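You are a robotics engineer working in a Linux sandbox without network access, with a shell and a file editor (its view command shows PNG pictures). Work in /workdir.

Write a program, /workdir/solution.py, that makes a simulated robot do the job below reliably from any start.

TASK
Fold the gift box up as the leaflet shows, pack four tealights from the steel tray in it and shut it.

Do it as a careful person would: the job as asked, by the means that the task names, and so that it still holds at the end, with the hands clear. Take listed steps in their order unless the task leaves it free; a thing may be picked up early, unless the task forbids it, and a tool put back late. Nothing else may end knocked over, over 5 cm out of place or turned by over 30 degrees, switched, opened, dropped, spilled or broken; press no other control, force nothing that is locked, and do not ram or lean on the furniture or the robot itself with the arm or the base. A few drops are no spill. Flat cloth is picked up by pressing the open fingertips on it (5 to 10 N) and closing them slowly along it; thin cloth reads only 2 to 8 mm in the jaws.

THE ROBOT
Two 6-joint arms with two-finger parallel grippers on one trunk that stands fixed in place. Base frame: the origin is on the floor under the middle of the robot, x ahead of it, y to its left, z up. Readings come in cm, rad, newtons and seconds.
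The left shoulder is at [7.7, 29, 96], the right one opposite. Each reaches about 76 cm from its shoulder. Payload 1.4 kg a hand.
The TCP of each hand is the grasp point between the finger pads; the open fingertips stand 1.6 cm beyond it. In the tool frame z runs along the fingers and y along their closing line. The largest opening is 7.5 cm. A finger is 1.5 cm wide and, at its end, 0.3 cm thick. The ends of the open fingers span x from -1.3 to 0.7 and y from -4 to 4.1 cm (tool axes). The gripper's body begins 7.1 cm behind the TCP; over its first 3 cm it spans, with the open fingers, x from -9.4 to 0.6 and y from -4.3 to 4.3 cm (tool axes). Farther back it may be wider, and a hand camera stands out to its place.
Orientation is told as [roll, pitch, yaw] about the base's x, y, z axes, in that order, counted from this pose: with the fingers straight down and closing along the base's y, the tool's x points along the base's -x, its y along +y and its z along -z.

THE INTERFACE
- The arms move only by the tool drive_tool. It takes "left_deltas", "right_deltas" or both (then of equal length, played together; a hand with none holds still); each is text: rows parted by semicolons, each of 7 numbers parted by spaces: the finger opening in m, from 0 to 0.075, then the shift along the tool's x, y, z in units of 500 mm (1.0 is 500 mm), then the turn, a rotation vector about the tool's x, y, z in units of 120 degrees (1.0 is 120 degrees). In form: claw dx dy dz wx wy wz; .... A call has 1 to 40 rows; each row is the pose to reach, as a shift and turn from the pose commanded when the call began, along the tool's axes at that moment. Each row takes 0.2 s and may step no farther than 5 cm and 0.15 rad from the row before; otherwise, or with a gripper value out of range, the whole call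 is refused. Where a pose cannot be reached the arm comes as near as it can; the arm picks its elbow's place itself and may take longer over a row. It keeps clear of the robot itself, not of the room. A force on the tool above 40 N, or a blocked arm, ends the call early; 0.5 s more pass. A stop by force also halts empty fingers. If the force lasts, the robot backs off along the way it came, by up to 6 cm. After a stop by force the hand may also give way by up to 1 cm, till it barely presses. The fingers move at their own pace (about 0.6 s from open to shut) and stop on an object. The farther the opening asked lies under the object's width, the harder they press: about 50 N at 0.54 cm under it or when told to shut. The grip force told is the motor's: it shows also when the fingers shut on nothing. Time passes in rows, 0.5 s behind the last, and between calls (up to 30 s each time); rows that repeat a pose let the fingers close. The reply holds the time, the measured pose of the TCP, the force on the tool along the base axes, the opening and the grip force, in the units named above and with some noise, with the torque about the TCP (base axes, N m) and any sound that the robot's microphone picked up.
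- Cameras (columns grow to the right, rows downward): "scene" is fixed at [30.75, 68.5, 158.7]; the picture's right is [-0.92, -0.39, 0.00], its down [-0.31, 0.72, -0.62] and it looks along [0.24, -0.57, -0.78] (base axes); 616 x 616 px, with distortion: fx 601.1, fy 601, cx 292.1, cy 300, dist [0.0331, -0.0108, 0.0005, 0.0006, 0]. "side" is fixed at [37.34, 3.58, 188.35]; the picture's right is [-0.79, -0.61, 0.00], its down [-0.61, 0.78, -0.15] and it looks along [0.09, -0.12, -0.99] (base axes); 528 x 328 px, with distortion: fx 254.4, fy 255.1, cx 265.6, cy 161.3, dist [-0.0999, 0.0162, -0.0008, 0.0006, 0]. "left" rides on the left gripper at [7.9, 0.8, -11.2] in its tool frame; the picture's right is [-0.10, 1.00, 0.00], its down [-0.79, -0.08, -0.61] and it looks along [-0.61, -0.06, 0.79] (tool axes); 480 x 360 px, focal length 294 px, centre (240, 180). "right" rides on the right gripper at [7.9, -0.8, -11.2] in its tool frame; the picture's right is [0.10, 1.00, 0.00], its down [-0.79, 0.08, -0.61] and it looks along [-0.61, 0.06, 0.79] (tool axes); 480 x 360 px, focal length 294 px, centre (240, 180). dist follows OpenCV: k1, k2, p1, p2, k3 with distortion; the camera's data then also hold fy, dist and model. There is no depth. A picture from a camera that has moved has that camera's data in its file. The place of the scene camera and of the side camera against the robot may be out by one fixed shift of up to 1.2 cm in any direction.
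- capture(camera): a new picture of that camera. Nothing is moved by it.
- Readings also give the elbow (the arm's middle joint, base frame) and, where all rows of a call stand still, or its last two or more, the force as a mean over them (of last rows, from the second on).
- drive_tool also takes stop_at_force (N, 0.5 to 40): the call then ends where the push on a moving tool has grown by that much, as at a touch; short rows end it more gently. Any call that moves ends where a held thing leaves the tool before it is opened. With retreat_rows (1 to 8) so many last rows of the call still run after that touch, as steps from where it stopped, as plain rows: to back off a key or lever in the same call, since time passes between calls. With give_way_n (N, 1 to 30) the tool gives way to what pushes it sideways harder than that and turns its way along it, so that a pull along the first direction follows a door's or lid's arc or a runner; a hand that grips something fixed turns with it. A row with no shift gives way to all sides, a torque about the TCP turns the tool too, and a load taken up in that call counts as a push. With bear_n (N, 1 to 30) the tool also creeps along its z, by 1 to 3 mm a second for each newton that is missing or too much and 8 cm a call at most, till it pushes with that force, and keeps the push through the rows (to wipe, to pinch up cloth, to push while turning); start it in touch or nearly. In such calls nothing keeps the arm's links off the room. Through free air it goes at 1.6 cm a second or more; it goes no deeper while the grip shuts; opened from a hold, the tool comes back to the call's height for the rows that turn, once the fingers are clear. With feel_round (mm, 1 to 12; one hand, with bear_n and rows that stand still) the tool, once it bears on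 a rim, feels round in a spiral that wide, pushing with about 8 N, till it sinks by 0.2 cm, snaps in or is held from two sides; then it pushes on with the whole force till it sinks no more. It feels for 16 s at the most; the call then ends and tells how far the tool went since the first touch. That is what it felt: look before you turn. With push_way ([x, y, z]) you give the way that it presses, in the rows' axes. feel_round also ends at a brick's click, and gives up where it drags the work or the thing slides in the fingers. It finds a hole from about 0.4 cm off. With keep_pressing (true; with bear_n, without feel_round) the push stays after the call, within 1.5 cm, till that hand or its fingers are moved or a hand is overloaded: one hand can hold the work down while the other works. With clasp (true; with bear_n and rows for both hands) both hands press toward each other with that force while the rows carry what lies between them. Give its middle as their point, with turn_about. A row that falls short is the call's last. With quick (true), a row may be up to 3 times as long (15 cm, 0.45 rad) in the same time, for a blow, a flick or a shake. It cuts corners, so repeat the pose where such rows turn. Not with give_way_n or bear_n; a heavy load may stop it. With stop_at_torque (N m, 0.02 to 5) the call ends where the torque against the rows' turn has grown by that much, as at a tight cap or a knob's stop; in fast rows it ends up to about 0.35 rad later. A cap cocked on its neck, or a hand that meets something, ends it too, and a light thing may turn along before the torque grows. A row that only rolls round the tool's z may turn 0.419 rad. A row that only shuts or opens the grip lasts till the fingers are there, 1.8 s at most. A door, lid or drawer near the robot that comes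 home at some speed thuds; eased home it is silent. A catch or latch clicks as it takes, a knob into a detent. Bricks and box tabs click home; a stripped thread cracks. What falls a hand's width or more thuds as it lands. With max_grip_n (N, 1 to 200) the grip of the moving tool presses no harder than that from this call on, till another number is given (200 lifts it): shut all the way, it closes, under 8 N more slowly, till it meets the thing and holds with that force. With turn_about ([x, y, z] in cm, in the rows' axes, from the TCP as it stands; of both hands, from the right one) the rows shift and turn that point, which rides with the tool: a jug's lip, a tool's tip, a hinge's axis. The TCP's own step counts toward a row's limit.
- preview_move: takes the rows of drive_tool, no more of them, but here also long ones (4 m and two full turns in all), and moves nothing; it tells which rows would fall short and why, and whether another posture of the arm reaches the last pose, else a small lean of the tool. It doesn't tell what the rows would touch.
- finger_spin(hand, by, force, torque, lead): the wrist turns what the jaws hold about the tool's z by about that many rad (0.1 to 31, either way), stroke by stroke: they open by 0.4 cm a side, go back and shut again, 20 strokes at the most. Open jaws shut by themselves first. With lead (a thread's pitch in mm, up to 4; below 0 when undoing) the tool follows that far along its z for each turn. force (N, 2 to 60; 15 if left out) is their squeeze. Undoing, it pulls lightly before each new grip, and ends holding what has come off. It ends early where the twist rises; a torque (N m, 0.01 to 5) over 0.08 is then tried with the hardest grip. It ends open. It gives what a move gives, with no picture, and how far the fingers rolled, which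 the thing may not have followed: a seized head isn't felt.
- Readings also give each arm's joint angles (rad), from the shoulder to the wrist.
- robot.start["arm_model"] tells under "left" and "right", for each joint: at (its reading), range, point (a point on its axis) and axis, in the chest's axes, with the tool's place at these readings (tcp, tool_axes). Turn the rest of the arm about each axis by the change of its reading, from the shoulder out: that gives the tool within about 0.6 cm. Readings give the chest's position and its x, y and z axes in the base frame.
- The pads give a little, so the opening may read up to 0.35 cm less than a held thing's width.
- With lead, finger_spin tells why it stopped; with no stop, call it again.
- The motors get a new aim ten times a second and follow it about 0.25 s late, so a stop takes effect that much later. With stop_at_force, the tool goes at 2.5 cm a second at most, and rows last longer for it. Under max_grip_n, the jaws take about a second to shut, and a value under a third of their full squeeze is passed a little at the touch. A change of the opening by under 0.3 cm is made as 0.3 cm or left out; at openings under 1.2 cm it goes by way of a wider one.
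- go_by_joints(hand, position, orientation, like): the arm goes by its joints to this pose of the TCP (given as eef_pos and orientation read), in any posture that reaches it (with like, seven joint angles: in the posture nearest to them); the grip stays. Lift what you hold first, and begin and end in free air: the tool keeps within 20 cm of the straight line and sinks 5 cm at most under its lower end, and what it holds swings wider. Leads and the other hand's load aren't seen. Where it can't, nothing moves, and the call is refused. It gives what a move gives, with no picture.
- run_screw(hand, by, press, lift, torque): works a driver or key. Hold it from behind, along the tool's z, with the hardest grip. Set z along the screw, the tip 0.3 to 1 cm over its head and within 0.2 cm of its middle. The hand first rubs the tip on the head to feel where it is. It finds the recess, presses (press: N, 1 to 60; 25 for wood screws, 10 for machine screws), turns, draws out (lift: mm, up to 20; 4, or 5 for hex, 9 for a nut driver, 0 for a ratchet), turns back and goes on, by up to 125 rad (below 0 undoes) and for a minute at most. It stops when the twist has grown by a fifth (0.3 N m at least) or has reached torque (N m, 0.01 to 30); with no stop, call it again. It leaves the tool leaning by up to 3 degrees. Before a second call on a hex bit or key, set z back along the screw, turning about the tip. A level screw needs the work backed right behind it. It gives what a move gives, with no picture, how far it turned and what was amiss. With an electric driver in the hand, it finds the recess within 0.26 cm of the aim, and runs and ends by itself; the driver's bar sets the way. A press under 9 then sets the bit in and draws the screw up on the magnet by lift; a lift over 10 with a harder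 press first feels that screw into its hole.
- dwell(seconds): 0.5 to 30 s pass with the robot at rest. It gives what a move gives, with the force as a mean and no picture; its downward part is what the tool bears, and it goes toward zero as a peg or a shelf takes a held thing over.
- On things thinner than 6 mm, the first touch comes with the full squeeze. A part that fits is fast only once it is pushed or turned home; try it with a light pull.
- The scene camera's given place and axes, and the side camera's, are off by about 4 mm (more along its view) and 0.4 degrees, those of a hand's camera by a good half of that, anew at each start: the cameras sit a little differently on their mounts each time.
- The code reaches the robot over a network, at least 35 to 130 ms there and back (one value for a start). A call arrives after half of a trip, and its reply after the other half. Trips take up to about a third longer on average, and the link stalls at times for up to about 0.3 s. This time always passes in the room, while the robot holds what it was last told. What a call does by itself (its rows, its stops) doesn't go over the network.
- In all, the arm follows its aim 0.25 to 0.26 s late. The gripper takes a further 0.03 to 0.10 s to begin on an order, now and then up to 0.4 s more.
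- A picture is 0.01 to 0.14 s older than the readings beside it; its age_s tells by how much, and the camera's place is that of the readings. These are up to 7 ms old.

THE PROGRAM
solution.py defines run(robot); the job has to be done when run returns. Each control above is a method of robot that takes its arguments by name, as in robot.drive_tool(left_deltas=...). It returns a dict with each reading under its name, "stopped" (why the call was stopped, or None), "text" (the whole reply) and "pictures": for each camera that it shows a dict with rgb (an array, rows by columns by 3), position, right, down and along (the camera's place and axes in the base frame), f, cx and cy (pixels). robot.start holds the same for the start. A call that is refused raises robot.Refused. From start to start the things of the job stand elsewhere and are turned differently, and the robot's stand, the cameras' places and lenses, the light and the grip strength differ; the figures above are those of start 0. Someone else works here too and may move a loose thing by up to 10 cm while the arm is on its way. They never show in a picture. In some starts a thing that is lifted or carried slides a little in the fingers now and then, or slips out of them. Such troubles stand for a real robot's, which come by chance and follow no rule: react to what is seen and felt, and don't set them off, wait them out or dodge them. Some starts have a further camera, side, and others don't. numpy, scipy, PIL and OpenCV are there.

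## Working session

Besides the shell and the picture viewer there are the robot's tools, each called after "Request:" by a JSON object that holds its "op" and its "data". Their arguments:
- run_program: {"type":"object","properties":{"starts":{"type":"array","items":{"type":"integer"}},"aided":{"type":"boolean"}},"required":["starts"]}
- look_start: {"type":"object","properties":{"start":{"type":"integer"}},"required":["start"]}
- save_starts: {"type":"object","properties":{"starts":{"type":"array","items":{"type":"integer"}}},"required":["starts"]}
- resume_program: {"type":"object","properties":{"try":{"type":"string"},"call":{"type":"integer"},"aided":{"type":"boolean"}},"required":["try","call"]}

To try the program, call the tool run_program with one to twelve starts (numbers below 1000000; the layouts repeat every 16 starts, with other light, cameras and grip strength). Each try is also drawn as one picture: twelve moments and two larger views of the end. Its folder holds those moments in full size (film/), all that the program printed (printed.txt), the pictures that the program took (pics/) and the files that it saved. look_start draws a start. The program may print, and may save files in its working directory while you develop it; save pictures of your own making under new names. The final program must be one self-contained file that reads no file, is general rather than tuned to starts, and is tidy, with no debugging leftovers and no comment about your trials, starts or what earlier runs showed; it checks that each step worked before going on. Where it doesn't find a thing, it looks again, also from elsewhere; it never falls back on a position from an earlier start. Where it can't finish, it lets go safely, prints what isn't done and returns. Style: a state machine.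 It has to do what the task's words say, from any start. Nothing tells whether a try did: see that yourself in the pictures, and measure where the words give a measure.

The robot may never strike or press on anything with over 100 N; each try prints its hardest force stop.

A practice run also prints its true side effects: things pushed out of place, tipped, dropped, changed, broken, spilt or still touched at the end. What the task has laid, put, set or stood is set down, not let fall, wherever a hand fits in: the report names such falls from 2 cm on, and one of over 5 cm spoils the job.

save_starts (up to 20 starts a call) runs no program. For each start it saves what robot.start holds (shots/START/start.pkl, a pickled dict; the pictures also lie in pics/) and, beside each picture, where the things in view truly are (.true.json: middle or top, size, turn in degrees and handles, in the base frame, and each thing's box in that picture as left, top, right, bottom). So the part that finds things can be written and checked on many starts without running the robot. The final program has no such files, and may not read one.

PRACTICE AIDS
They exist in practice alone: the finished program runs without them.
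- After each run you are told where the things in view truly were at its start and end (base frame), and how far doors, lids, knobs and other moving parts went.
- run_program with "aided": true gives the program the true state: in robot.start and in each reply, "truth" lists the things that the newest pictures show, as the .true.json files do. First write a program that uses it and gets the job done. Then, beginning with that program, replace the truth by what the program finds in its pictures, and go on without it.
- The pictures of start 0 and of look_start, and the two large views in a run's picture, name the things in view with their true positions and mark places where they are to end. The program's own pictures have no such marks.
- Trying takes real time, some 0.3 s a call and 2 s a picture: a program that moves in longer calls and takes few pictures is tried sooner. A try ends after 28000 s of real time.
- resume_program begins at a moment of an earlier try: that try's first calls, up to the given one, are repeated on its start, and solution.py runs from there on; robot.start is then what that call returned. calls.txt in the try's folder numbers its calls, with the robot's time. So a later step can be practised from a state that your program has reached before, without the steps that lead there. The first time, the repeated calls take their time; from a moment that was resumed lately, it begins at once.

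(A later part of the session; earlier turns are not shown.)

```bash
cd /workdir; cat src/f_folding.py
```

```text
# ---------------------------------------------------------------- deeds of the hands

PRESS = 19  # with which the inner finger holds the card down


def side_of(hinge):
    return 1 if hinge.endswith("+") else -1


def raised(stop, height, speed=2.5):
    return Stop(shift(z=height) @ stop.tip, stop.gap, speed=speed)


def backed_off(stop, distance, speed=2.5):
    return Stop(stop.tip @ shift(z=-distance), stop.gap, speed=speed)


def clearance(spheres, others):
    distances = np.linalg.norm(spheres[0][:, None] - others[0], axis=2)
    return (distances - spheres[1][:, None] - others[1]).min()


class Hands(Body):
    """What the hands can do to the card, the tray and the tealights."""

    HOVER = (3, 8.5)  # over a crease: clear of a standing wall, and near enough to see it well

    def __init__(self, robot):
        super().__init__(robot)
        self.parked, self.holding = set(), set()
        self.work_place = self.tray = self.tray_home = None

    # -- getting about

    def look(self, hand, *viewpoints):
        """Bring the belief up to date with the hand's camera, from where it is and from further
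        viewpoints: card that is seen edge on leaves much in doubt. Returns the last picture."""
        views = [self.view(hand)]
        for stop in viewpoints:
            self.move(hand, stop)
            views.append(self.view(hand))
        if not self.belief.see(*views):
            raise Lost("the box is not where it was")
        if self.work_place is not None and not self.box_is_at(self.work_place):
            raise Failed("the box has left its place")
        return views[-1]

    def box_is_at(self, place):
        distance, angle = apart(self.belief.box, place)
        return distance < 3.5 and np.degrees(angle) < 10

    def rise(self, hand):
        arm = self.arms[hand]
        tops = [apply(m, PANELS[name].corners)[:, 2].max() for name, m in self.belief.poses().items()]
        lack = max(self.belief.table + 11, max(tops) + 4) - arm.aimed_tip[2, 3]
        self.holding.discard(hand)
        if lack > 1:
            self.move(hand, Stop(arm.aimed_tip), Stop(shift(z=lack) @ arm.aimed_tip))

    def park(self, hand):
        if hand not in self.parked:
            self.rise(hand)
            aside = 42 if hand == "left" else -35
            self.swing(hand, pose(attitude(0), (30, aside, self.belief.table + 24)))
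            self.parked.add(hand)

    def approach(self, hand, tip, gap=None):
        """Bring a hand over its work; the other one makes way, unless it holds the box."""
        for other in set(HANDS) - {hand} - self.holding:
            self.park(other)
        self.rise(hand)
        self.parked.discard(hand)
        self.swing(hand, tip)
        if gap is not None:
            self.move(hand, Stop(tip, gap), max_grip_n=200)

    def let_go(self, hand):
        arm = self.arms[hand]
        if hand not in self.parked:
            arm.extra, arm.gap = np.zeros(6), arm.opening
            self.move(hand, Stop(arm.tip, min(7.5, arm.opening + 2), speed=1))
            self.rise(hand)

    # -- raising a panel with one hand

    def nick(self, cut, length):
        """Start a crease in a panel that lies flat. With one finger on the card and one on the table,
        the hand closes until the panel is a strut between them; then it tilts and takes it along.
        Returns whether the strut held."""
        arm, outside = cut.arm, -length - 0.6

        def level(opening):
            inward = np.interp(opening, (6, 7.5), (0.7, 0))
            return cut.stop((outside + inward, -0.3), 3.5, OUTER, 7.5, (0, -15), 0.5, opening, 0)

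        def tilted(tilt, less):
            return cut.stop(foot, -tilt, INNER, gap, (0, -PRESS), 0.5, gap - less)

        self.move(arm.hand, cut.stop((outside, 1), 3.5, OUTER, 7.5, speed=2))
        self.settle(arm.hand, 0.2)
        with suppress(Stopped):  # the edge may snap off the finger with a jolt
            self.move(arm.hand, cut.stop((outside, -0.3), 3.5, OUTER, 7.5, speed=0.8),
                      *[level(opening) for opening in np.linspace(7.5, length, 12)], level(length), max_grip_n=35)
            foot, gap = cut.where(INNER), arm.opening
            most = next((tilt for tilt in (44, 40, 36) if arm.posture(tilted(tilt + 3, 0).tip)[1] < 0.1), 32)
            self.move(arm.hand, tilted(-2, 0.35), tilted(4, 0.35), tilted(12, 0.7), tilted(most, 0.7))
        held = arm.squeeze > 2
        self.release(cut)
        return held

    def release(self, cut):
        """Open, so that the panel springs back, and draw the hand out."""
        arm, foot, lean = cut.arm, cut.where(INNER), cut.lean
        arm.gap = arm.opening
        free = cut.stop(foot + (0, 0.6), max(lean, -15), INNER, 7, speed=1)
        self.move(arm.hand, cut.stop(foot, lean, INNER, arm.gap, (0, -6), 1),
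                  cut.stop(foot, lean, INNER, 7, (0, -4), 0.6), free, backed_off(free, 5),
                  cut.stop(self.HOVER, gap=7.5), max_grip_n=200)

    def scoop(self, cut, length, angle, end, seconds):
        """The outer finger takes a raised edge, the inner one climbs the panel's face as they
        close, until the panel stands between them. The hand then turns it on to `end`."""
        arm, depth = cut.arm, length * sin(angle)

        def forked(fold, off=0.0, press=None, speed=0.3):
            gap = min(length * cos(fold) + 0.3, (depth * cos(fold) + CARD) / sin(fold)) + 1.6 * off
            press = np.interp(fold, (25, 60), (16, 5)) if press is None else press
            return cut.stop(on_panels([fold], [length]) - (off, depth), 0, OUTER, min(gap, 7.5), (0, -press),
                            speed, min(gap, 7.5) - 0.3 * (fold > angle), 0)

        def gripped(fold, gap=0.0, speed=0.6):
            return cut.stop(on_panels([fold], [length - depth], 0), 90 - fold, gap=gap, force=(0, -3), speed=speed)

        self.move(arm.hand, raised(forked(angle, 1.1, 0), depth + 1, 2))
        self.settle(arm.hand)
        folds = [fold for fold in (13, 16, 20, 24, 28, 33, 40, 50, 62, 75) if fold > angle + 1]
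        self.move(arm.hand, raised(forked(angle, 1.1, 0), -0.4, 0.8), forked(angle, 1.1, 8, 1),
                  forked(angle, 0.2, 8), forked(angle), *[forked(fold) for fold in folds if fold < 40], max_grip_n=45)
        if arm.squeeze > 3 or angle > 25:
            self.move(arm.hand, *[forked(fold) for fold in folds if fold >= 40], gripped(90, speed=0.3))
            end = next((fold for fold in range(end, 105, -5) if arm.posture(gripped(fold + 3).tip)[1] < 0.1), 105)
            way = np.linspace(90, end, 4)
            self.move(arm.hand, *[gripped(fold) for fold in way])
            self.wait(seconds)
            self.move(arm.hand, *[gripped(fold, speed=1) for fold in way[::-1]])
        arm.gap = arm.opening
        free = Stop(arm.tip, 7, speed=1)
        self.move(arm.hand, raised(free, 0.3, 1), raised(free, 6), cut.stop(self.HOVER, gap=7.5), max_grip_n=200)

    def flatten(self, cut, length, angle, least, seconds):
        """Lay a standing panel over on the card, so that it springs back to about upright."""
        hand, inside = cut.arm.hand, min(4.8, 6.6 - length * cos(angle))
        self.move(hand, cut.stop((inside, length * sin(angle) + 1.3), 0, INNER, 7.5, speed=2))
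        self.settle(hand)
        self.move(hand, cut.stop((inside, -0.4), 0, INNER, 7.5, speed=0.8),
                  cut.stop((inside, -0.4), 0, INNER, 7.5, (0, -10), 1, share=0.5))
        foot = cut.where(INNER)
        start = foot[0] + length * cos(angle - 5)
        stops = [cut.stop(foot, -tilt, INNER, gap, (push, -PRESS - push / 2), 0.6) for tilt, gap, push in zip(
            (5, 19, 32, 34, 34), np.linspace(start, least, 5), (0, 0, 2, 6, 8))]
        self.move(hand, cut.stop(foot, 0, INNER, 7.5, (0, -PRESS), 1), *stops, max_grip_n=25)
        self.wait(seconds)
        self.release(cut)

    def fold_up(self, cut, length, enough, end=140, seconds=4):
        """Fold a panel, round after round, until it stays at `enough`. Card springs back,
        so it is turned as far as `end` and held there for some `seconds`."""
        hand, hinge, belief, least = cut.arm.hand, cut.hinge, self.belief, 1.5
        self.approach(hand, cut.stop((2, 14)).tip, 7.5)
        self.look(hand)
        self.look(hand, cut.stop((-3.5, 8.5)))
        for _ in range(6):
            angle = belief.angles[hinge]
            if angle >= enough:
                break
            belief.loosen(2, *[name for name in HINGES if PANELS[name].parent == hinge])
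            if angle < 13:
                belief.expect_fold(hinge, angle + 14, angle)
                self.nick(cut, length)
            elif angle < 54:
                belief.expect_fold(hinge, 0.5 * end, angle)
                self.scoop(cut, length, angle, end, seconds)
            else:
                belief.expect_fold(hinge, 87, angle)
                self.flatten(cut, length, angle, least, seconds)
                least, seconds = 1.2, seconds + 4
            self.look(hand, cut.stop((-3.5, 8.5)))
        if belief.angles[hinge] < enough:
            raise Failed(f"the {hinge} does not stay up")

    def right_wall(self, hand, hinge):
        """Push a side wall that has sagged outward back past the upright."""
        cut = Section(self.arms[hand], hinge, -2, [(2, 0)])
        edge = -WALL * cos(min(90, self.belief.angles[hinge]))

        def stop(x, z, speed=2.5):
            return cut.stop((x, z), 0, OUTER, 4, speed=speed)

        self.approach(hand, stop(edge - 1.5, 11).tip, 4)
        self.belief.expect_fold(hinge, 85)
        self.move(hand, stop(edge - 1.5, 7), stop(edge - 1.5, 3.2), stop(edge - 0.5, 3.2))
        self.trace(hand, [stop(-0.2, 3.2, 1)], [stop(0.5, 3.2, 1)])
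        self.wait(5)
        self.move(hand, stop(-1.7, 3.2, 1), stop(-1.7, 10))
        self.look(hand, cut.stop((-4, 10)))

    # -- moving and holding the box

    def carry(self, goal):
        """Take the box by a standing side wall and slide it to a place."""
        belief = self.belief

        def cost(cut):
            there = goal @ inverse(belief.box) @ cut.stop((0, 1.8)).tip
            return cut.awkwardness + cut.arm.awkwardness(there) + 0.05 * abs(cut.along - 2)

        cut = min((Section(arm, hinge, along, [(0, 0)]) for arm in self.arms.values()
                   for hinge in ("side+", "side-") if belief.angles[hinge] > 50
                   for along in (-4, 0, 4)), key=cost)
        hand, arm = cut.arm.hand, cut.arm
        self.approach(hand, cut.stop((0, 10)).tip, 4)
        self.look(hand)
        lean = 90 - belief.angles[cut.hinge]
        point = on_panels([90 - lean], [1.7], 0)
        grasp = cut.stop(point, lean, gap=4, speed=1.5)
        self.move(hand, raised(grasp, 7), backed_off(grasp, 4), grasp)
        self.settle(hand)
        self.grip(hand, 0, 40)
        if arm.opening > 0.8:
            raise Failed("the side wall is not between the fingers")
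        held, end = inverse(arm.tip) @ belief.box, Stop(goal @ inverse(belief.box) @ grasp.tip, 0)
        try:
            self.move(hand, raised(Stop(grasp.tip), 0.3), raised(end, 0.3, 1.5), end, through=False)
            self.settle(hand)
        finally:
            belief.expect_box(arm.tip @ held, 1.0, 4)
            belief.loosen(3, cut.hinge)
        self.move(hand, Stop(end.tip, 4), Stop(end.tip, 4), raised(Stop(end.tip), 9))
        self.look(hand)

    def hold_floor(self, hand, busy):
        """Press the floor down with shut fingers, leaning away from the other hand's `busy` poses."""
        arm, belief = self.arms[hand], self.belief
        other = next(a for a in self.arms.values() if a is not arm)
        taken = [np.concatenate(part) for part in zip(
            *[belief.arm_spheres(other.hand, other.posture(tip)[0]) for tip in busy])]
        card = np.vstack([apply(m, PANELS[name].samples) for name, m in belief.poses().items()])
        card = card[card[:, 2] > belief.table + 1]
        choices = []
        for x, roll, toward, lean in product((-3, 0, 3), (-90, -45, 0, 45, 90), range(-60, 61, 30), (20, 35)):
            point = apply(belief.box, (x, 6, 0.2))
            tip = pose(attitude(arm.bearing(point) + roll, lean, toward - roll), point)
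            q, shortfall = arm.posture(tip)
            centres, radii = belief.arm_spheres(hand, q)
            room = min(clearance((centres[1:], radii[1:]), (card, 0)),
                       (centres[3:, 2] - radii[3:]).min() - belief.table)
            choices.append((min(clearance((centres, radii), taken), 4) + 2 * min(room, 1.5)
                            - 5 * shortfall - 0.02 * lean - 0.005 * abs(roll), inverse(belief.box) @ tip))
        grasp = max(choices, key=lambda choice: choice[0])[1]
        self.approach(hand, shift(z=11) @ belief.box @ grasp, 0)
        self.look(hand)
        tip = belief.box @ grasp
        self.move(hand, Stop(shift(z=8) @ tip), Stop(shift(z=2) @ tip), Stop(tip, speed=1),
                  Stop(tip, force=(0, 0, -22)))
        self.holding.add(hand)

    def hold_front(self, hand):
        """Take the rolled front wall between the fingers."""
        cut = Section(self.arms[hand], "front")
        self.approach(hand, cut.stop((0.33, 10)).tip, 4)
        self.look(hand)
        self.move(hand, cut.stop((0.33, 8), gap=4), cut.stop((0.33, 1.5), gap=4))
        self.settle(hand)
        grasp = cut.stop((0.33, 1.5))
        self.move(hand, grasp, grasp, cut.stop((0.33, 1.5), force=(0, -5)), max_grip_n=30)
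        self.belief.expect_shift(0.3, 1.5)
        self.holding.add(hand)

    # -- the ears

    def ear_stop(self, arm, hinge, fold, off=0.0):
        """A fingertip low on an ear's outer face, where the side wall bears the push best."""
        belief, side, end = self.belief, side_of(hinge), -1 if "front" in hinge else 1
        ear = panel_poses(belief.box, {**belief.angles, hinge: fold})[hinge]
        length = np.ptp(PANELS[hinge].corners[:, 1])
        point = apply(ear, (side * (HALF_WIDTH + 1), end * (EAR_CREASE + 0.7 * length), -off))
        point[2] = belief.table + 1.2
        outward, away, bearing = azimuth(-ear[:3, 2]), azimuth(end * belief.box[:3, 1]), arm.bearing(point)
        wanted = wrap(away - bearing) + (wrap(outward - away) if fold > 90 else 0)
        yaw = bearing + np.clip(wanted, -108, 108)
        lean = np.interp(fold, (110, 135), (0, 22)) * sin(min(90, 1.5 * abs(bearing + wanted - yaw)))
        gap = np.interp(fold, (100, 120), (4, 0))
        finger = np.sign(side * belief.box[:3, 0] @ attitude(away)[:, 1])
        return Stop(pose(attitude(yaw, lean, outward + 180 - yaw), point) @ shift(-0.7, -finger * gap / 2),
                    gap, speed=1.5)

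    def fold_ear(self, hand, hinge, enough):
        """Sweep an ear inward, far past its place, until it stays at `enough`."""
        arm, belief = self.arms[hand], self.belief

        def stop(fold, off=0.0):
            return self.ear_stop(arm, hinge, fold, off)

        self.approach(hand, raised(stop(belief.angles[hinge], 1.5), 10).tip, 4)
        self.look(hand)
        for end in (155, 162, 166):
            angle = belief.angles[hinge]
            if angle >= enough:
                return
            belief.expect_fold(hinge, 80, angle)
            belief.loosen(6, PANELS[hinge].parent)
            self.move(hand, raised(stop(angle, 1.5), 8), raised(stop(angle, 1.5), 5), stop(angle, 1.5))
            self.settle(hand)
            folds = [fold for fold in (15, 40, 65, 90, 112, 134, end) if fold > angle + 5]
            self.trace(hand, *[[stop(fold - 10), stop(fold)] for fold in folds], [stop(end)])
            self.wait(2)
            self.move(hand, stop(end - 20), stop(115), stop(95), raised(stop(95), 9))
            self.look(hand)
        if belief.angles[hinge] < enough:
            raise Failed(f"the {hinge} does not stay in")

    # -- the double front wall

    # Pairs of the front wall's angle and the roll over its rim, as the three creases share them
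    # when the inner wall is pushed near its end.
    ROLL_WAY = ((15, 10), (30, 14), (46, 20), (62, 28), (74, 38), (78, 55), (79, 75), (81, 95),
                (83, 113), (85, 130))

    def front_angles(self):
        angles = self.belief.angles
        return angles["front"], angles["rim"] + angles["inner"]

    def expect_front(self, *pairs):
        self.belief.guesses = [{"front": front, "rim": 0.5 * roll, "inner": 0.5 * roll} for front, roll in pairs]
        self.belief.loosen(5, "front ear+", "front ear-", "side+", "side-")
        self.belief.expect_shift(0.4, 1.5)

    def sweep_stop(self, cut, front, roll):
        lean = np.interp(front + roll, (150, 200), (55, 30))
        return cut.stop(on_inner_wall(front, roll, 3.5), lean, OUTER, 7.5, 1.5 * heading(front + roll + 90), 1.5)

    def sweep_front(self, hand):
        """Kink the inner wall's end up, slide a finger under it and sweep the whole front up and over."""
        arm = self.arms[hand]
        cut = Section(arm, "rim")
        self.approach(hand, cut.stop((-1, 11)).tip, 7.5)
        self.look(hand)
        if sum(self.front_angles()) < 10:
            self.expect_front((0, 5))
            if not any(self.nick(cut, RIM + INNER_WALL) for _ in range(3)):
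                raise Failed("the inner wall's edge slips off the finger")
            self.look(hand)
        cut.hinge = "front"

        def under(x, z, force=(0, 0), speed=1.0):
            return cut.stop((x, z), 55, OUTER, 7.5, force, speed)

        self.expect_front((47, 50), (47, 15), (0, 5), (25, 25), (70, 60), (55, 85))
        self.move(hand, under(-12.5, 5, speed=3), under(-11.5, 1.2, speed=1.5))
        self.settle(hand)
        self.move(hand, under(-11.5, 0.25, (0, -4)))
        self.trace(hand, [under(-9.5, 0.25, (2, -4))], [under(-8.4, 0.25, (2, -4))], limit=3)
        self.trace(hand, *[[self.sweep_stop(cut, *pair)] for pair in self.ROLL_WAY[:-1]], limit=5)
        self.wait(3)
        self.move(hand, cut.stop(on_inner_wall(75, 75, 3.5), 45, OUTER, 7.5, speed=1.5),
                  cut.stop(on_inner_wall(55, 50, 3.5, 2), 45, OUTER, 7.5), cut.stop((-8, 13), gap=7.5))
        self.look(hand, cut.stop((0, 13)))

    def tuck_front(self, hand):
        """Roll the inner wall down with one finger while the other backs the front wall,
        then squeeze the two walls together at their feet, so that the tabs take."""
        cut = Section(self.arms[hand], "front")
        self.approach(hand, cut.stop((-5, 14)).tip, 5)
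        self.look(hand)
        start = self.front_angles()

        def astride(front, roll, off=0.2, push=2.0):
            lean = np.interp(roll, (55, 80, 97, 113, 130), (50, 40, 30, 20, 12))
            point, outward = on_inner_wall(front, roll, 3.6, off), heading(front - 90)
            gap = ((point - [0, CARD / 2]) @ outward - CARD / 2) / (outward @ [cos(lean), sin(lean)])
            gap = np.clip(gap, 4.5 if roll < 95 else 3.3, 7.5)
            return cut.stop(point, lean, INNER, gap, push * heading(min(front + roll + 100, 265)), 1 if push else 2)

        def at_foot(z, gap, force, lean=0, x=-0.1):
            return cut.stop((x, z), lean, OUTER, gap, force, 1)

        self.expect_front((90, 180), (53, 86), (70, 60), (50, 50), (70, 115), start)
        self.move(hand, astride(*start, 3, 0), astride(*start, 1, 0))
        self.settle(hand)
        self.trace(hand, *[[astride(*pair)] for pair in self.ROLL_WAY if pair[1] > min(start[1] + 5, 110)],
                   *[[at_foot(z, 3.3, (0, -2), 5, -0.3)] for z in (1.8, 0.9, 0.3, 0.2)], limit=6.5)
        for gap in (2.4, 1.8, 1.2, 0):
            self.move(hand, *[at_foot(0.35, gap, (1, -1))] * 2)
        self.trace(hand, *[[at_foot(0.35, 0, (2, 0), x=0.4)]] * 2, limit=6)
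        self.move(hand, cut.stop((0.4, 1), gap=3, speed=1.5), cut.stop((0.4, 11), gap=3))
        self.look(hand, cut.stop((-7, 12)))
```

```bash
cd /workdir; cat src/h_job.py; cat dev.py
```

```text
# ---------------------------------------------------------------- the state machine

SIDES, WINGS = ("side+", "side-"), ("wing+", "wing-")
PLACES = [np.array([x, y, WAX]) for y in (-2.7, 3.5) for x in (-3.1, 3.1)]  # in the box's frame
TRAY_ASIDE = -39.5  # the y at which the tray is clear of the blank
VISITS = 12  # of one state, before the job is given up


class Job(Hands):
    """Each state is a method that does what the belief shows to be lacking, and returns the next."""

    def __init__(self, robot):
        super().__init__(robot)
        self.goal = self.front_hand = self.lid_hand = None
        self.place = self.front_stop = None

    # -- helpers

    def survey(self, turn):
        """Look over the table with all cameras until two of them agree on the box."""
        belief = self.belief
        for x, y in ((42, 22), (46, 36), (36, 16)):
            for hand, sign in zip(HANDS, (1, -1)):
                self.rise(hand)
                self.parked.discard(hand)
                self.swing(hand, self.arms[hand].viewpoint(np.array([x, sign * y, belief.table]), 45))
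            views = [self.view(name) for name in (*self.fixed_cameras, *HANDS)]
            belief.expect_box(belief.search(views, 36, turn), 1.5, 3)
            if sum(belief.see(view) for view in views) >= 2:
                return views
        raise Lost("the box is not to be seen")

    def recover(self, trouble):
        for hand in HANDS:
            if not self.holds_tealight(hand):
                self.let_go(hand)
        self.belief.expect_shift(0.6, 2)
        place, self.work_place = self.work_place, None
        try:
            if isinstance(trouble, Lost):
                self.survey(32)
            if place is not None and not self.box_is_at(place):
                self.carry(place)
        finally:
            self.work_place = place

    def raise_side(self, hinges, enough=79):
        cut = min((Section(arm, hinge, along) for arm in self.arms.values() for hinge in hinges
                   for along in (-4, 0, 4)), key=lambda cut: cut.awkwardness + 0.05 * abs(cut.along))
        self.fold_up(cut, WALL, enough)

    def work_at(self, place):
        self.work_place = None
        if not self.box_is_at(place):
            self.carry(place)
        if not self.box_is_at(place):
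            raise Failed("the box has not come to its place")
        self.work_place = place

    def hold_for_front(self):
        if self.lid_hand not in self.holding:
            arm = self.arms[self.front_hand]
            cut = Section(arm, "front")
            busy = [self.ear_stop(arm, "front ear" + tag, fold) for tag in "+-" for fold in (0, 90, 150)]
            busy += [cut.stop((-6, 3), -30), cut.stop((0, 1.5)), self.sweep_stop(cut, 83, 113)]
            self.hold_floor(self.lid_hand, [stop.tip for stop in busy])

    def lights_in_box(self):
        """The tealights that show when the right hand looks into the box, in the box's frame."""
        self.approach("right", self.arms["right"].viewpoint(self.belief.box[:3, 3], 35), 7)
        view = self.look("right")
        return [apply(inverse(self.belief.box), point) for point in self.tealights(view)]

    def spare_tealight(self):
        """One that stands outside the box: in the tray, or wherever it has got to."""
        box, tray = self.belief.box, self.tray[:3, 3]
        for point in (tray, tray + (0, 12, 0), (tray + box[:3, 3]) / 2, box[:3, 3] - (0, 10, 0),
                      tray - (10, 0, 0), tray + (8, 0, 0)):
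            self.approach("right", self.arms["right"].viewpoint(point, 36), 7)
            lights = [light for light in self.tealights(self.view("right"))
                      if np.abs(apply(inverse(box), light)[:2]).max() > HALF_LENGTH]
            if lights:
                return min(lights, key=self.arms["right"].radius)
        raise Failed("no more tealights are to be seen")

    def lid_is_shut(self):
        back, lid = self.back_angles()
        return back > 80 and back + lid > 173

    # -- states

    def find_things(self):
        belief = self.belief
        self.park("right")
        views = self.survey(180)
        lights = [light for view in views for light in view.find_tealights(belief.camera(view)[0], belief.table + WAX)]
        self.tray = shift(*np.median(lights, 0)) if lights else shift(belief.box[0, 3], -22, belief.table)
        # The box is worked on between the arms, its lid to one side, no farther out than the blank lay.
        lid_right = belief.box[1, 1] < 0
        self.front_hand, self.lid_hand = HANDS if lid_right else HANDS[::-1]
        ahead = np.concatenate([apply(belief.box, panel.corners)[:, 0] for panel in PANELS.values()])
        x = np.clip(min(ahead.min() + 9, ahead.max() - 10.5), 36.7, 41.5)
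        self.goal = pose(rz(180 * lid_right), (x, 6 if lid_right else -4.5, belief.table))
        return self.move_tray_aside

    def move_tray_aside(self):
        self.locate_tray("right")
        x, _, z = self.tray[:3, 3]
        aside = pose(rz(90 * round(azimuth(self.tray[:, 0]) / 90)), (np.clip(x, 39, 45), TRAY_ASIDE, z))
        if self.tray[1, 3] + TRAY_HALF * np.abs(self.tray[1, :2]).sum() < TRAY_ASIDE + TRAY_HALF + 1.5:
            return self.raise_first_side
        self.slide_tray("right", aside)
        return self.move_tray_aside

    def raise_first_side(self):
        """Far enough to serve as a handle."""
        self.raise_side([hinge for hinge in SIDES if self.belief.angles[hinge] > 8] or SIDES, 55)
        return self.raise_far_side

    def raise_far_side(self):
        hinge = max(SIDES, key=lambda hinge: side_of(hinge) * self.goal[0, 0])
        if self.belief.angles[hinge] < 77:
            self.work_at(shift(y=22 - self.goal[1, 3]) @ self.goal)
            self.raise_side([hinge])
        return self.raise_near_side

    def raise_near_side(self):
        self.work_at(self.goal)
        for hinge in SIDES:
            if self.belief.angles[hinge] < 77:
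                self.raise_side([hinge])
        return self.fold_front_ears

    def fold_front_ears(self):
        self.hold_for_front()
        for tag in "+-":
            if self.belief.angles["front ear" + tag] < 70:
                self.fold_ear(self.front_hand, "front ear" + tag, 70)
        for hinge in SIDES:
            if self.belief.angles[hinge] < 78:
                self.right_wall(self.front_hand, hinge)
                return self.fold_front_ears
        return self.raise_front_wall

    def raise_front_wall(self):
        if self.front_angles()[0] > 25:
            return self.roll_front_wall
        self.hold_for_front()
        self.sweep_front(self.front_hand)
        return self.raise_front_wall

    def roll_front_wall(self):
        front, roll = self.front_angles()
        if front > 82 and roll > 165:
            return self.fold_back_ears
        self.hold_for_front()
        self.tuck_front(self.front_hand)
        return self.roll_front_wall

    def fold_back_ears(self):
        self.holding.discard(self.lid_hand)
        self.hold_front(self.front_hand)
        for tag in "+-":
            if self.belief.angles["back ear" + tag] < 76:
                self.fold_ear(self.lid_hand, "back ear" + tag, 76)
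        self.let_go(self.front_hand)
        return self.raise_wings

    def raise_wings(self):
        for hinge in WINGS:
            if self.belief.angles[hinge] < 86:
                self.fold_up(Section(self.arms[self.lid_hand], hinge, 22.5), WING, 86)
        return self.raise_flap

    def raise_flap(self):
        # Only the spring of this crease keeps the lid shut, so it is not laid over.
        self.fold_up(Section(self.arms[self.lid_hand], "flap"), FLAP, 44, 110, 0.5)
        return self.pack

    def pack(self):
        if not self.holds_tealight("right"):
            lights = [p for p in self.lights_in_box() if np.abs(p[:2]).max() < HALF_LENGTH]
            if len(lights) >= 4:
                return self.raise_lid
            rooms = [min([np.linalg.norm(p - place) for p in lights] + [5.6]) for place in PLACES]
            self.place = PLACES[int(np.argmax(rooms))]
            self.take_tealight("right", self.spare_tealight())
        self.set_tealight("right", self.place)
        return self.pack

    def raise_lid(self):
        back, lid = self.back_angles()
        if back > 33:
            return self.shut_lid
        if self.front_hand not in self.holding:
            self.front_stop = self.stop_front(self.front_hand)
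        if on_lid(back, lid, LID)[1] < 1.5:
            self.lift_by_wing(self.lid_hand)
        else:
            self.sweep_lid(self.lid_hand)
        return self.raise_lid

    def shut_lid(self):
        if self.lid_is_shut():
            return self.make_room
        if self.front_hand not in self.holding:
            self.front_stop = self.stop_front(self.front_hand)
            self.approach(self.lid_hand, self.lid_section(self.lid_hand).stop((-21, 22), 15).tip, 7.5)
            self.look(self.lid_hand)
        self.close_lid(self.lid_hand, self.front_stop)
        return self.shut_lid

    def make_room(self):
        self.work_place = None
        if self.tray_home is None:
            return self.check
        edge = self.tray_home[1, 3] + TRAY_HALF * np.abs(self.tray_home[1, :2]).sum()
        lack = edge + 2 + HALF_LENGTH - self.belief.box[1, 3]
        if lack < 0:
            return self.return_tray
        self.push_box("right", lack + 2)
        return self.make_room

    def return_tray(self):
        self.locate_tray("right")
        distance, angle = apart(self.tray, self.tray_home)
        if distance < 2.5 and np.degrees(angle) < 12:
            return self.check
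        self.slide_tray("right", self.tray_home)
        return self.return_tray

    def check(self):
        for hand in HANDS:
            self.park(hand)
        return None


def run(robot):
    job = Job(robot)
    state, trouble, visits = job.find_things, None, Counter()
    while state is not None:
        visits[state] += 1
        if visits[state] > VISITS:
            print(f"Not done: {state.__name__.replace('_', ' ')} and what follows ({trouble}).")
            return
        try:
            if trouble is not None:
                job.recover(trouble)
            state, trouble = state(), None
        except (Failed, robot.Refused) as error:
            trouble = error
    print("Done.")
"""Development wrapper (not part of the solution)."""
import glob, pickle, os, sys, time, traceback
SRC=''.join(open(f).read() for f in sorted(glob.glob('/workdir/src/*.py')))
START=int(os.getcwd().split('start')[-1]) if 'start' in os.getcwd() else -1
ALL=os.path.abspath('all.py') if START>=0 else '/workdir/v/all.py'
open(ALL,'w').write(SRC)
exec(compile(SRC,ALL,'exec'),globals())
np.set_printoptions(linewidth=220,suppress=True,precision=2)
TRUE={'front wall':'front','wall top':'rim','inner wall':'inner','back wall':'back','lid':'lid','lid flap':'flap','right side':'side+','left side':'side-','right front ear':'front ear+','left front ear':'front ear-','right back ear':'back ear+','left back ear':'back ear-','right lid wing':'wing+','left lid wing':'wing-'}
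def short(n): return n.replace('front ear','fe').replace('back ear','be').replace('side','s').replace('wing','w').replace('front','fr').replace('inner','in').replace('back','bk').replace('flap','fl')
def where(k=3):
    st=[f.name for f in traceback.extract_stack() if f.filename==ALL and f.name not in('run','call','play','move','move_both','trace','steps','view')]
    return '/'.join(st[-k:])
class Enough(BaseException): pass
class Spy:
    """Wraps the robot: counts calls, keeps the truth."""
    def __init__(s,robot,n=0):
        s.r=robot; s.start=robot.start; s.Refused=robot.Refused; s.n=n; s.truth={}; s.lights=[]; s.last=robot.start; s.job=None; s.before={}
        s.trace=open('trace.txt','w',buffering=1); s.note(robot.start); s.picture=None
    def note(s,r):
        if 't' in r: s.last=r
        for t in r.get('truth') or []: s.truth[t['name']]=dict(t,n=s.n)
        if r.get('truth'): s.lights=[t for t in r['truth'] if t['name']=='tealight']
        txt=[l for l in r.get('text','').split('\n') if l.strip() and not l.startswith(('t:','left_','right_','chest','truth')) and 'so far' not in l and 'picture' not in l and 'joints allow' not in l and l.strip()!='taken']
        if txt or r.get('stopped'): print('   [%d] %s !!'%(s.n,where(2)),[t[:170].replace('; the commanded pose is now the measured one','') for t in txt] or r.get('stopped'))
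    def __getattr__(s,k):
        def f(**a):
            s.n+=1; r=getattr(s.r,k)(**a); s.note(r)
            if k=='capture': s.picture=r['pictures'][a['camera']]
            elif s.job is not None:
                line='[%d] %.0f %s'%(s.n,s.last['t'],where(2))+('' if k=='drive_tool' else ' '+k[:5]); I=inverse(s.job.belief.box); g=lambda v:','.join('%.1f'%x for x in v)
                line=line.replace('press_down','pd').replace('fold_up/','')
                for h in HANDS:
                    if h+'_deltas' in a or a.get('hand')==h:
                        arm=s.job.arms[h]; arm.read(r); p=(I@arm.tip)[:3,3]; d=(I@arm.aimed_tip)[:3,3]
                        line+=' %s %s err %s g%.1f N%.0f F%.0f'%(h[0],g(p),g(p-d),arm.opening,arm.squeeze,np.linalg.norm(r[h+'_force']))
                now=s.now(); ch=' '.join('%s=%.0f'%(short(h),v) for h,v in now.items() if abs(v-s.before.get(h,0))>0.9); s.before.update({h:v for h,v in now.items() if abs(v-s.before.get(h,0))>0.9})
                b=s.box(); print(line,'|',ch,*(['|',b] if b!=s.before.get('box') else []),file=s.trace); s.before['box']=b
            return r
        return f
    def now(s): return {TRUE[n[9:]]:t['now'] for n,t in sorted(s.truth.items()) if 'now' in t and n[9:] in TRUE}
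    def fresh(s,h): return any(TRUE.get(n[9:])==h and t['n']==s.n for n,t in s.truth.items())
    def box(s):
        b=s.truth.get('gift box'); return '' if not b else '%.1f %.1f %.0f'%(*b['centre'][:2],b['yaw'])+(' tilt %s'%b['tilt'] if b['tilt'] else '')
def draw(belief,view,k=1):
    im=cv2.resize(view.rgb[:,:,::-1],None,fx=k,fy=k,interpolation=cv2.INTER_CUBIC).copy()
    e,idx,_,noise=belief.edge_rows(view)
    if len(idx):
        off,ok=view.find_edges(*e,4); ok&=np.abs(off)<0.6*noise+0.6
        for a,c,o in zip(e[0],e[2],ok): cv2.circle(im,tuple(((a+.5)*k*8).astype(int)-4),9,[(0,160,0),(255,0,0),(0,255,255),(255,255,0)][c] if o else (0,0,255),-1,cv2.LINE_AA,3)
    return im
def compare(b,now,box,said=None,fresh=lambda h:True):
    out=''
    if box: out='box %.1f %.1f %.0f z%.1f |'%(*(b.x[:2]-box['centre'][:2]),wrap(np.degrees(b.x[2])-box['yaw']),b.table-74)
    for h,a in b.angles.items():
        t=now.get(h); bad=t is not None and fresh(h) and abs(a-t)>(6 if h not in('rim','inner') else 15)
        if (bad or abs(a-(said or {}).get(h,0))>4):
            out+=' %s=%.0f~%.0f'%(short(h),a,b.doubt(h))+('' if t is None else '(%.0f%s)'%(t,'' if fresh(h) else '?'))+'*'*int(bad)
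            if said is not None: said[h]=a
    return out
_see,_fit,_view=Belief.see,Belief.fit,Body.view
SAID={}; SPY=None; FITS=[]
def fit(self,view):
    r=_fit(self,view); FITS.append((r[0].sum(),r[1].sum())); return r
def see(self,*views):
    if SPY is None: return _see(self,*views)
    os.makedirs('looks',exist_ok=True); FITS.clear(); spy=SPY; view=views[-1]; n=view.n
    pickle.dump(dict(name=view.name,picture=view.picture,joints=view.joints,gaps=view.gaps,more=[(v.name,v.picture,v.joints,v.gaps) for v in views[:-1]],belief={k:v for k,v in self.__dict__.items()},now=view.now,fresh=view.fresh,box=spy.truth.get('gift box'),where=where(4),lights=spy.lights),open('looks/%03d.pkl'%n,'wb'))
    t=time.process_time(); ok=_see(self,*views); best=max(FITS,key=lambda f:f[0]-.6*f[1])
    cv2.imwrite('looks/%03d.jpg'%n,np.hstack([draw(self,v) for v in views if v.rgb.shape==view.rgb.shape]))
    print('[%d] %s %s %d/%d x%d%s'%(n,where(2).replace('/look',''),view.name[0:2],*best,len(FITS),'' if ok else ' LOST'),compare(self,view.now,spy.truth.get('gift box'),SAID,lambda h:any(h in v.fresh for v in views)))
    return ok
def view(self,name):
    v=_view(self,name); v.n=SPY.n; v.picture=SPY.picture; v.now=SPY.now(); v.fresh=[h for h in HINGES if SPY.fresh(h)]; return v
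Belief.see,Belief.fit,Body.view=see,fit,view
_tray=find_tray
def find_tray(view,camera,near,table):
    m=_tray(view,camera,near,table); t=SPY.truth.get('steel tray') if SPY else None
    if SPY:
        os.makedirs('looks',exist_ok=True); pickle.dump(dict(name=view.name,picture=view.picture,camera=camera,near=near,table=table,tray=t),open('looks/tray%03d.pkl'%view.n,'wb'))
        print('[%d] tray'%SPY.n,None if m is None else '%.1f %.1f %.0f'%(*m[:2,3],azimuth(m[:,0])),'true',t and (t['centre'][:2],t['yaw']))
    return m
_lights=Hands.tealights
def tealights(self,view,height=None):
    L=_lights(self,view,height); T=[np.array(t['centre']) for t in SPY.lights]
    os.makedirs('looks',exist_ok=True); pickle.dump(dict(name=view.name,picture=view.picture,camera=self.belief.camera(view)[0],height=height,table=self.belief.table,lights=SPY.lights),open('looks/lights%03d.pkl'%view.n,'wb'))
    print('[%d] %s lights %d/%d'%(SPY.n,where(1),len(L),len(T)),*['%.1f,%.1f'%tuple(min((p-t for t in T),key=lambda d:np.linalg.norm(d[:2]))[:2]) for p in L if T]); return L
Hands.tealights=tealights
def pad(b):
    n=len(b.x)
    if n<72:
        b.x=np.r_[b.x,np.zeros(72-n)]; c=np.eye(72)*1e-4; c[:n,:n]=b.cov; b.cov=c
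def checkpoint(job,name):
    r=job.robot; job.robot=None; os.makedirs('cp',exist_ok=True)
    pickle.dump((job,name,r.n,r.truth),open('cp/%03d_%s.pkl'%(r.n,name),'wb')); job.robot=r
def restore(path,robot):
    global SPY
    job,name,n,truth=pickle.load(open(path,'rb')); SPY=job.robot=Spy(robot,n); SPY.truth={**truth,**SPY.truth}; SPY.job=job
    for k,v in Job(SPY).__dict__.items(): job.__dict__.setdefault(k,v)
    pad(job.belief)
    return job,name
def drive(job,state,until=None,troubles=3,limit=2500,repeats=4):
    """The solution's own loop, with a log."""
    spy=job.robot; trouble=None; visits=Counter(); t0=time.time()
    try:
        while state is not None and state.__name__!=until:
            name=state.__name__; visits[name]+=1
            if visits[name]>repeats+5*(name=='pack') or spy.last['t']>limit: print('ENOUGH in',name); break
            try:
                if trouble is not None: job.recover(trouble)
                checkpoint(job,name); print('== %s (call %d, t %.0f, real %.0f)'%(name,spy.n,spy.last['t'],time.time()-t0))
                state,trouble=state(),None
            except (Failed,spy.Refused) as e:
                trouble=e; troubles-=1; print('TROUBLE',type(e).__name__,e,'in','/'.join(f.name for f in traceback.extract_tb(e.__traceback__)[1:4]))
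                if troubles<0: break
        if state is not None and trouble is None: checkpoint(job,state.__name__)
    except Exception: traceback.print_exc(file=sys.stdout)
    print('END',state and state.__name__,'call',spy.n,'t %.0f real %.0f'%(spy.last['t'],time.time()-t0),' '.join('%s=%.0f'%(short(h),v) for h,v in spy.now().items()),'|',spy.box())
def begin(robot):
    global SPY
    SPY=Spy(robot); job=SPY.job=Job(SPY); return job
if START>=0: sys.stdout=open('log.txt','w',buffering=1)
def at_look(run,n,robot):
    """Resume at call n-1 of a run, where call n was a look."""
    cps=[p for p in sorted(glob.glob('/workdir/runs/%s/cp/*.pkl'%run),key=lambda p:int(os.path.basename(p).split('_')[0])) if int(os.path.basename(p).split('_')[0])<n]
    job,name=restore(cps[-1],robot); SPY.n=n-1
    look=pickle.load(open('/workdir/runs/%s/looks/%03d.pkl'%(run,n),'rb')); job.belief.__dict__.update(look['belief']); pad(job.belief)
    for h,arm in job.arms.items():
        arm.read(robot.start); arm.restart(); arm.chain=job.belief.chains[h] if hasattr(job.belief,'chains') else arm.chain
    job.parked.discard(look['name'])
    return job,name
```

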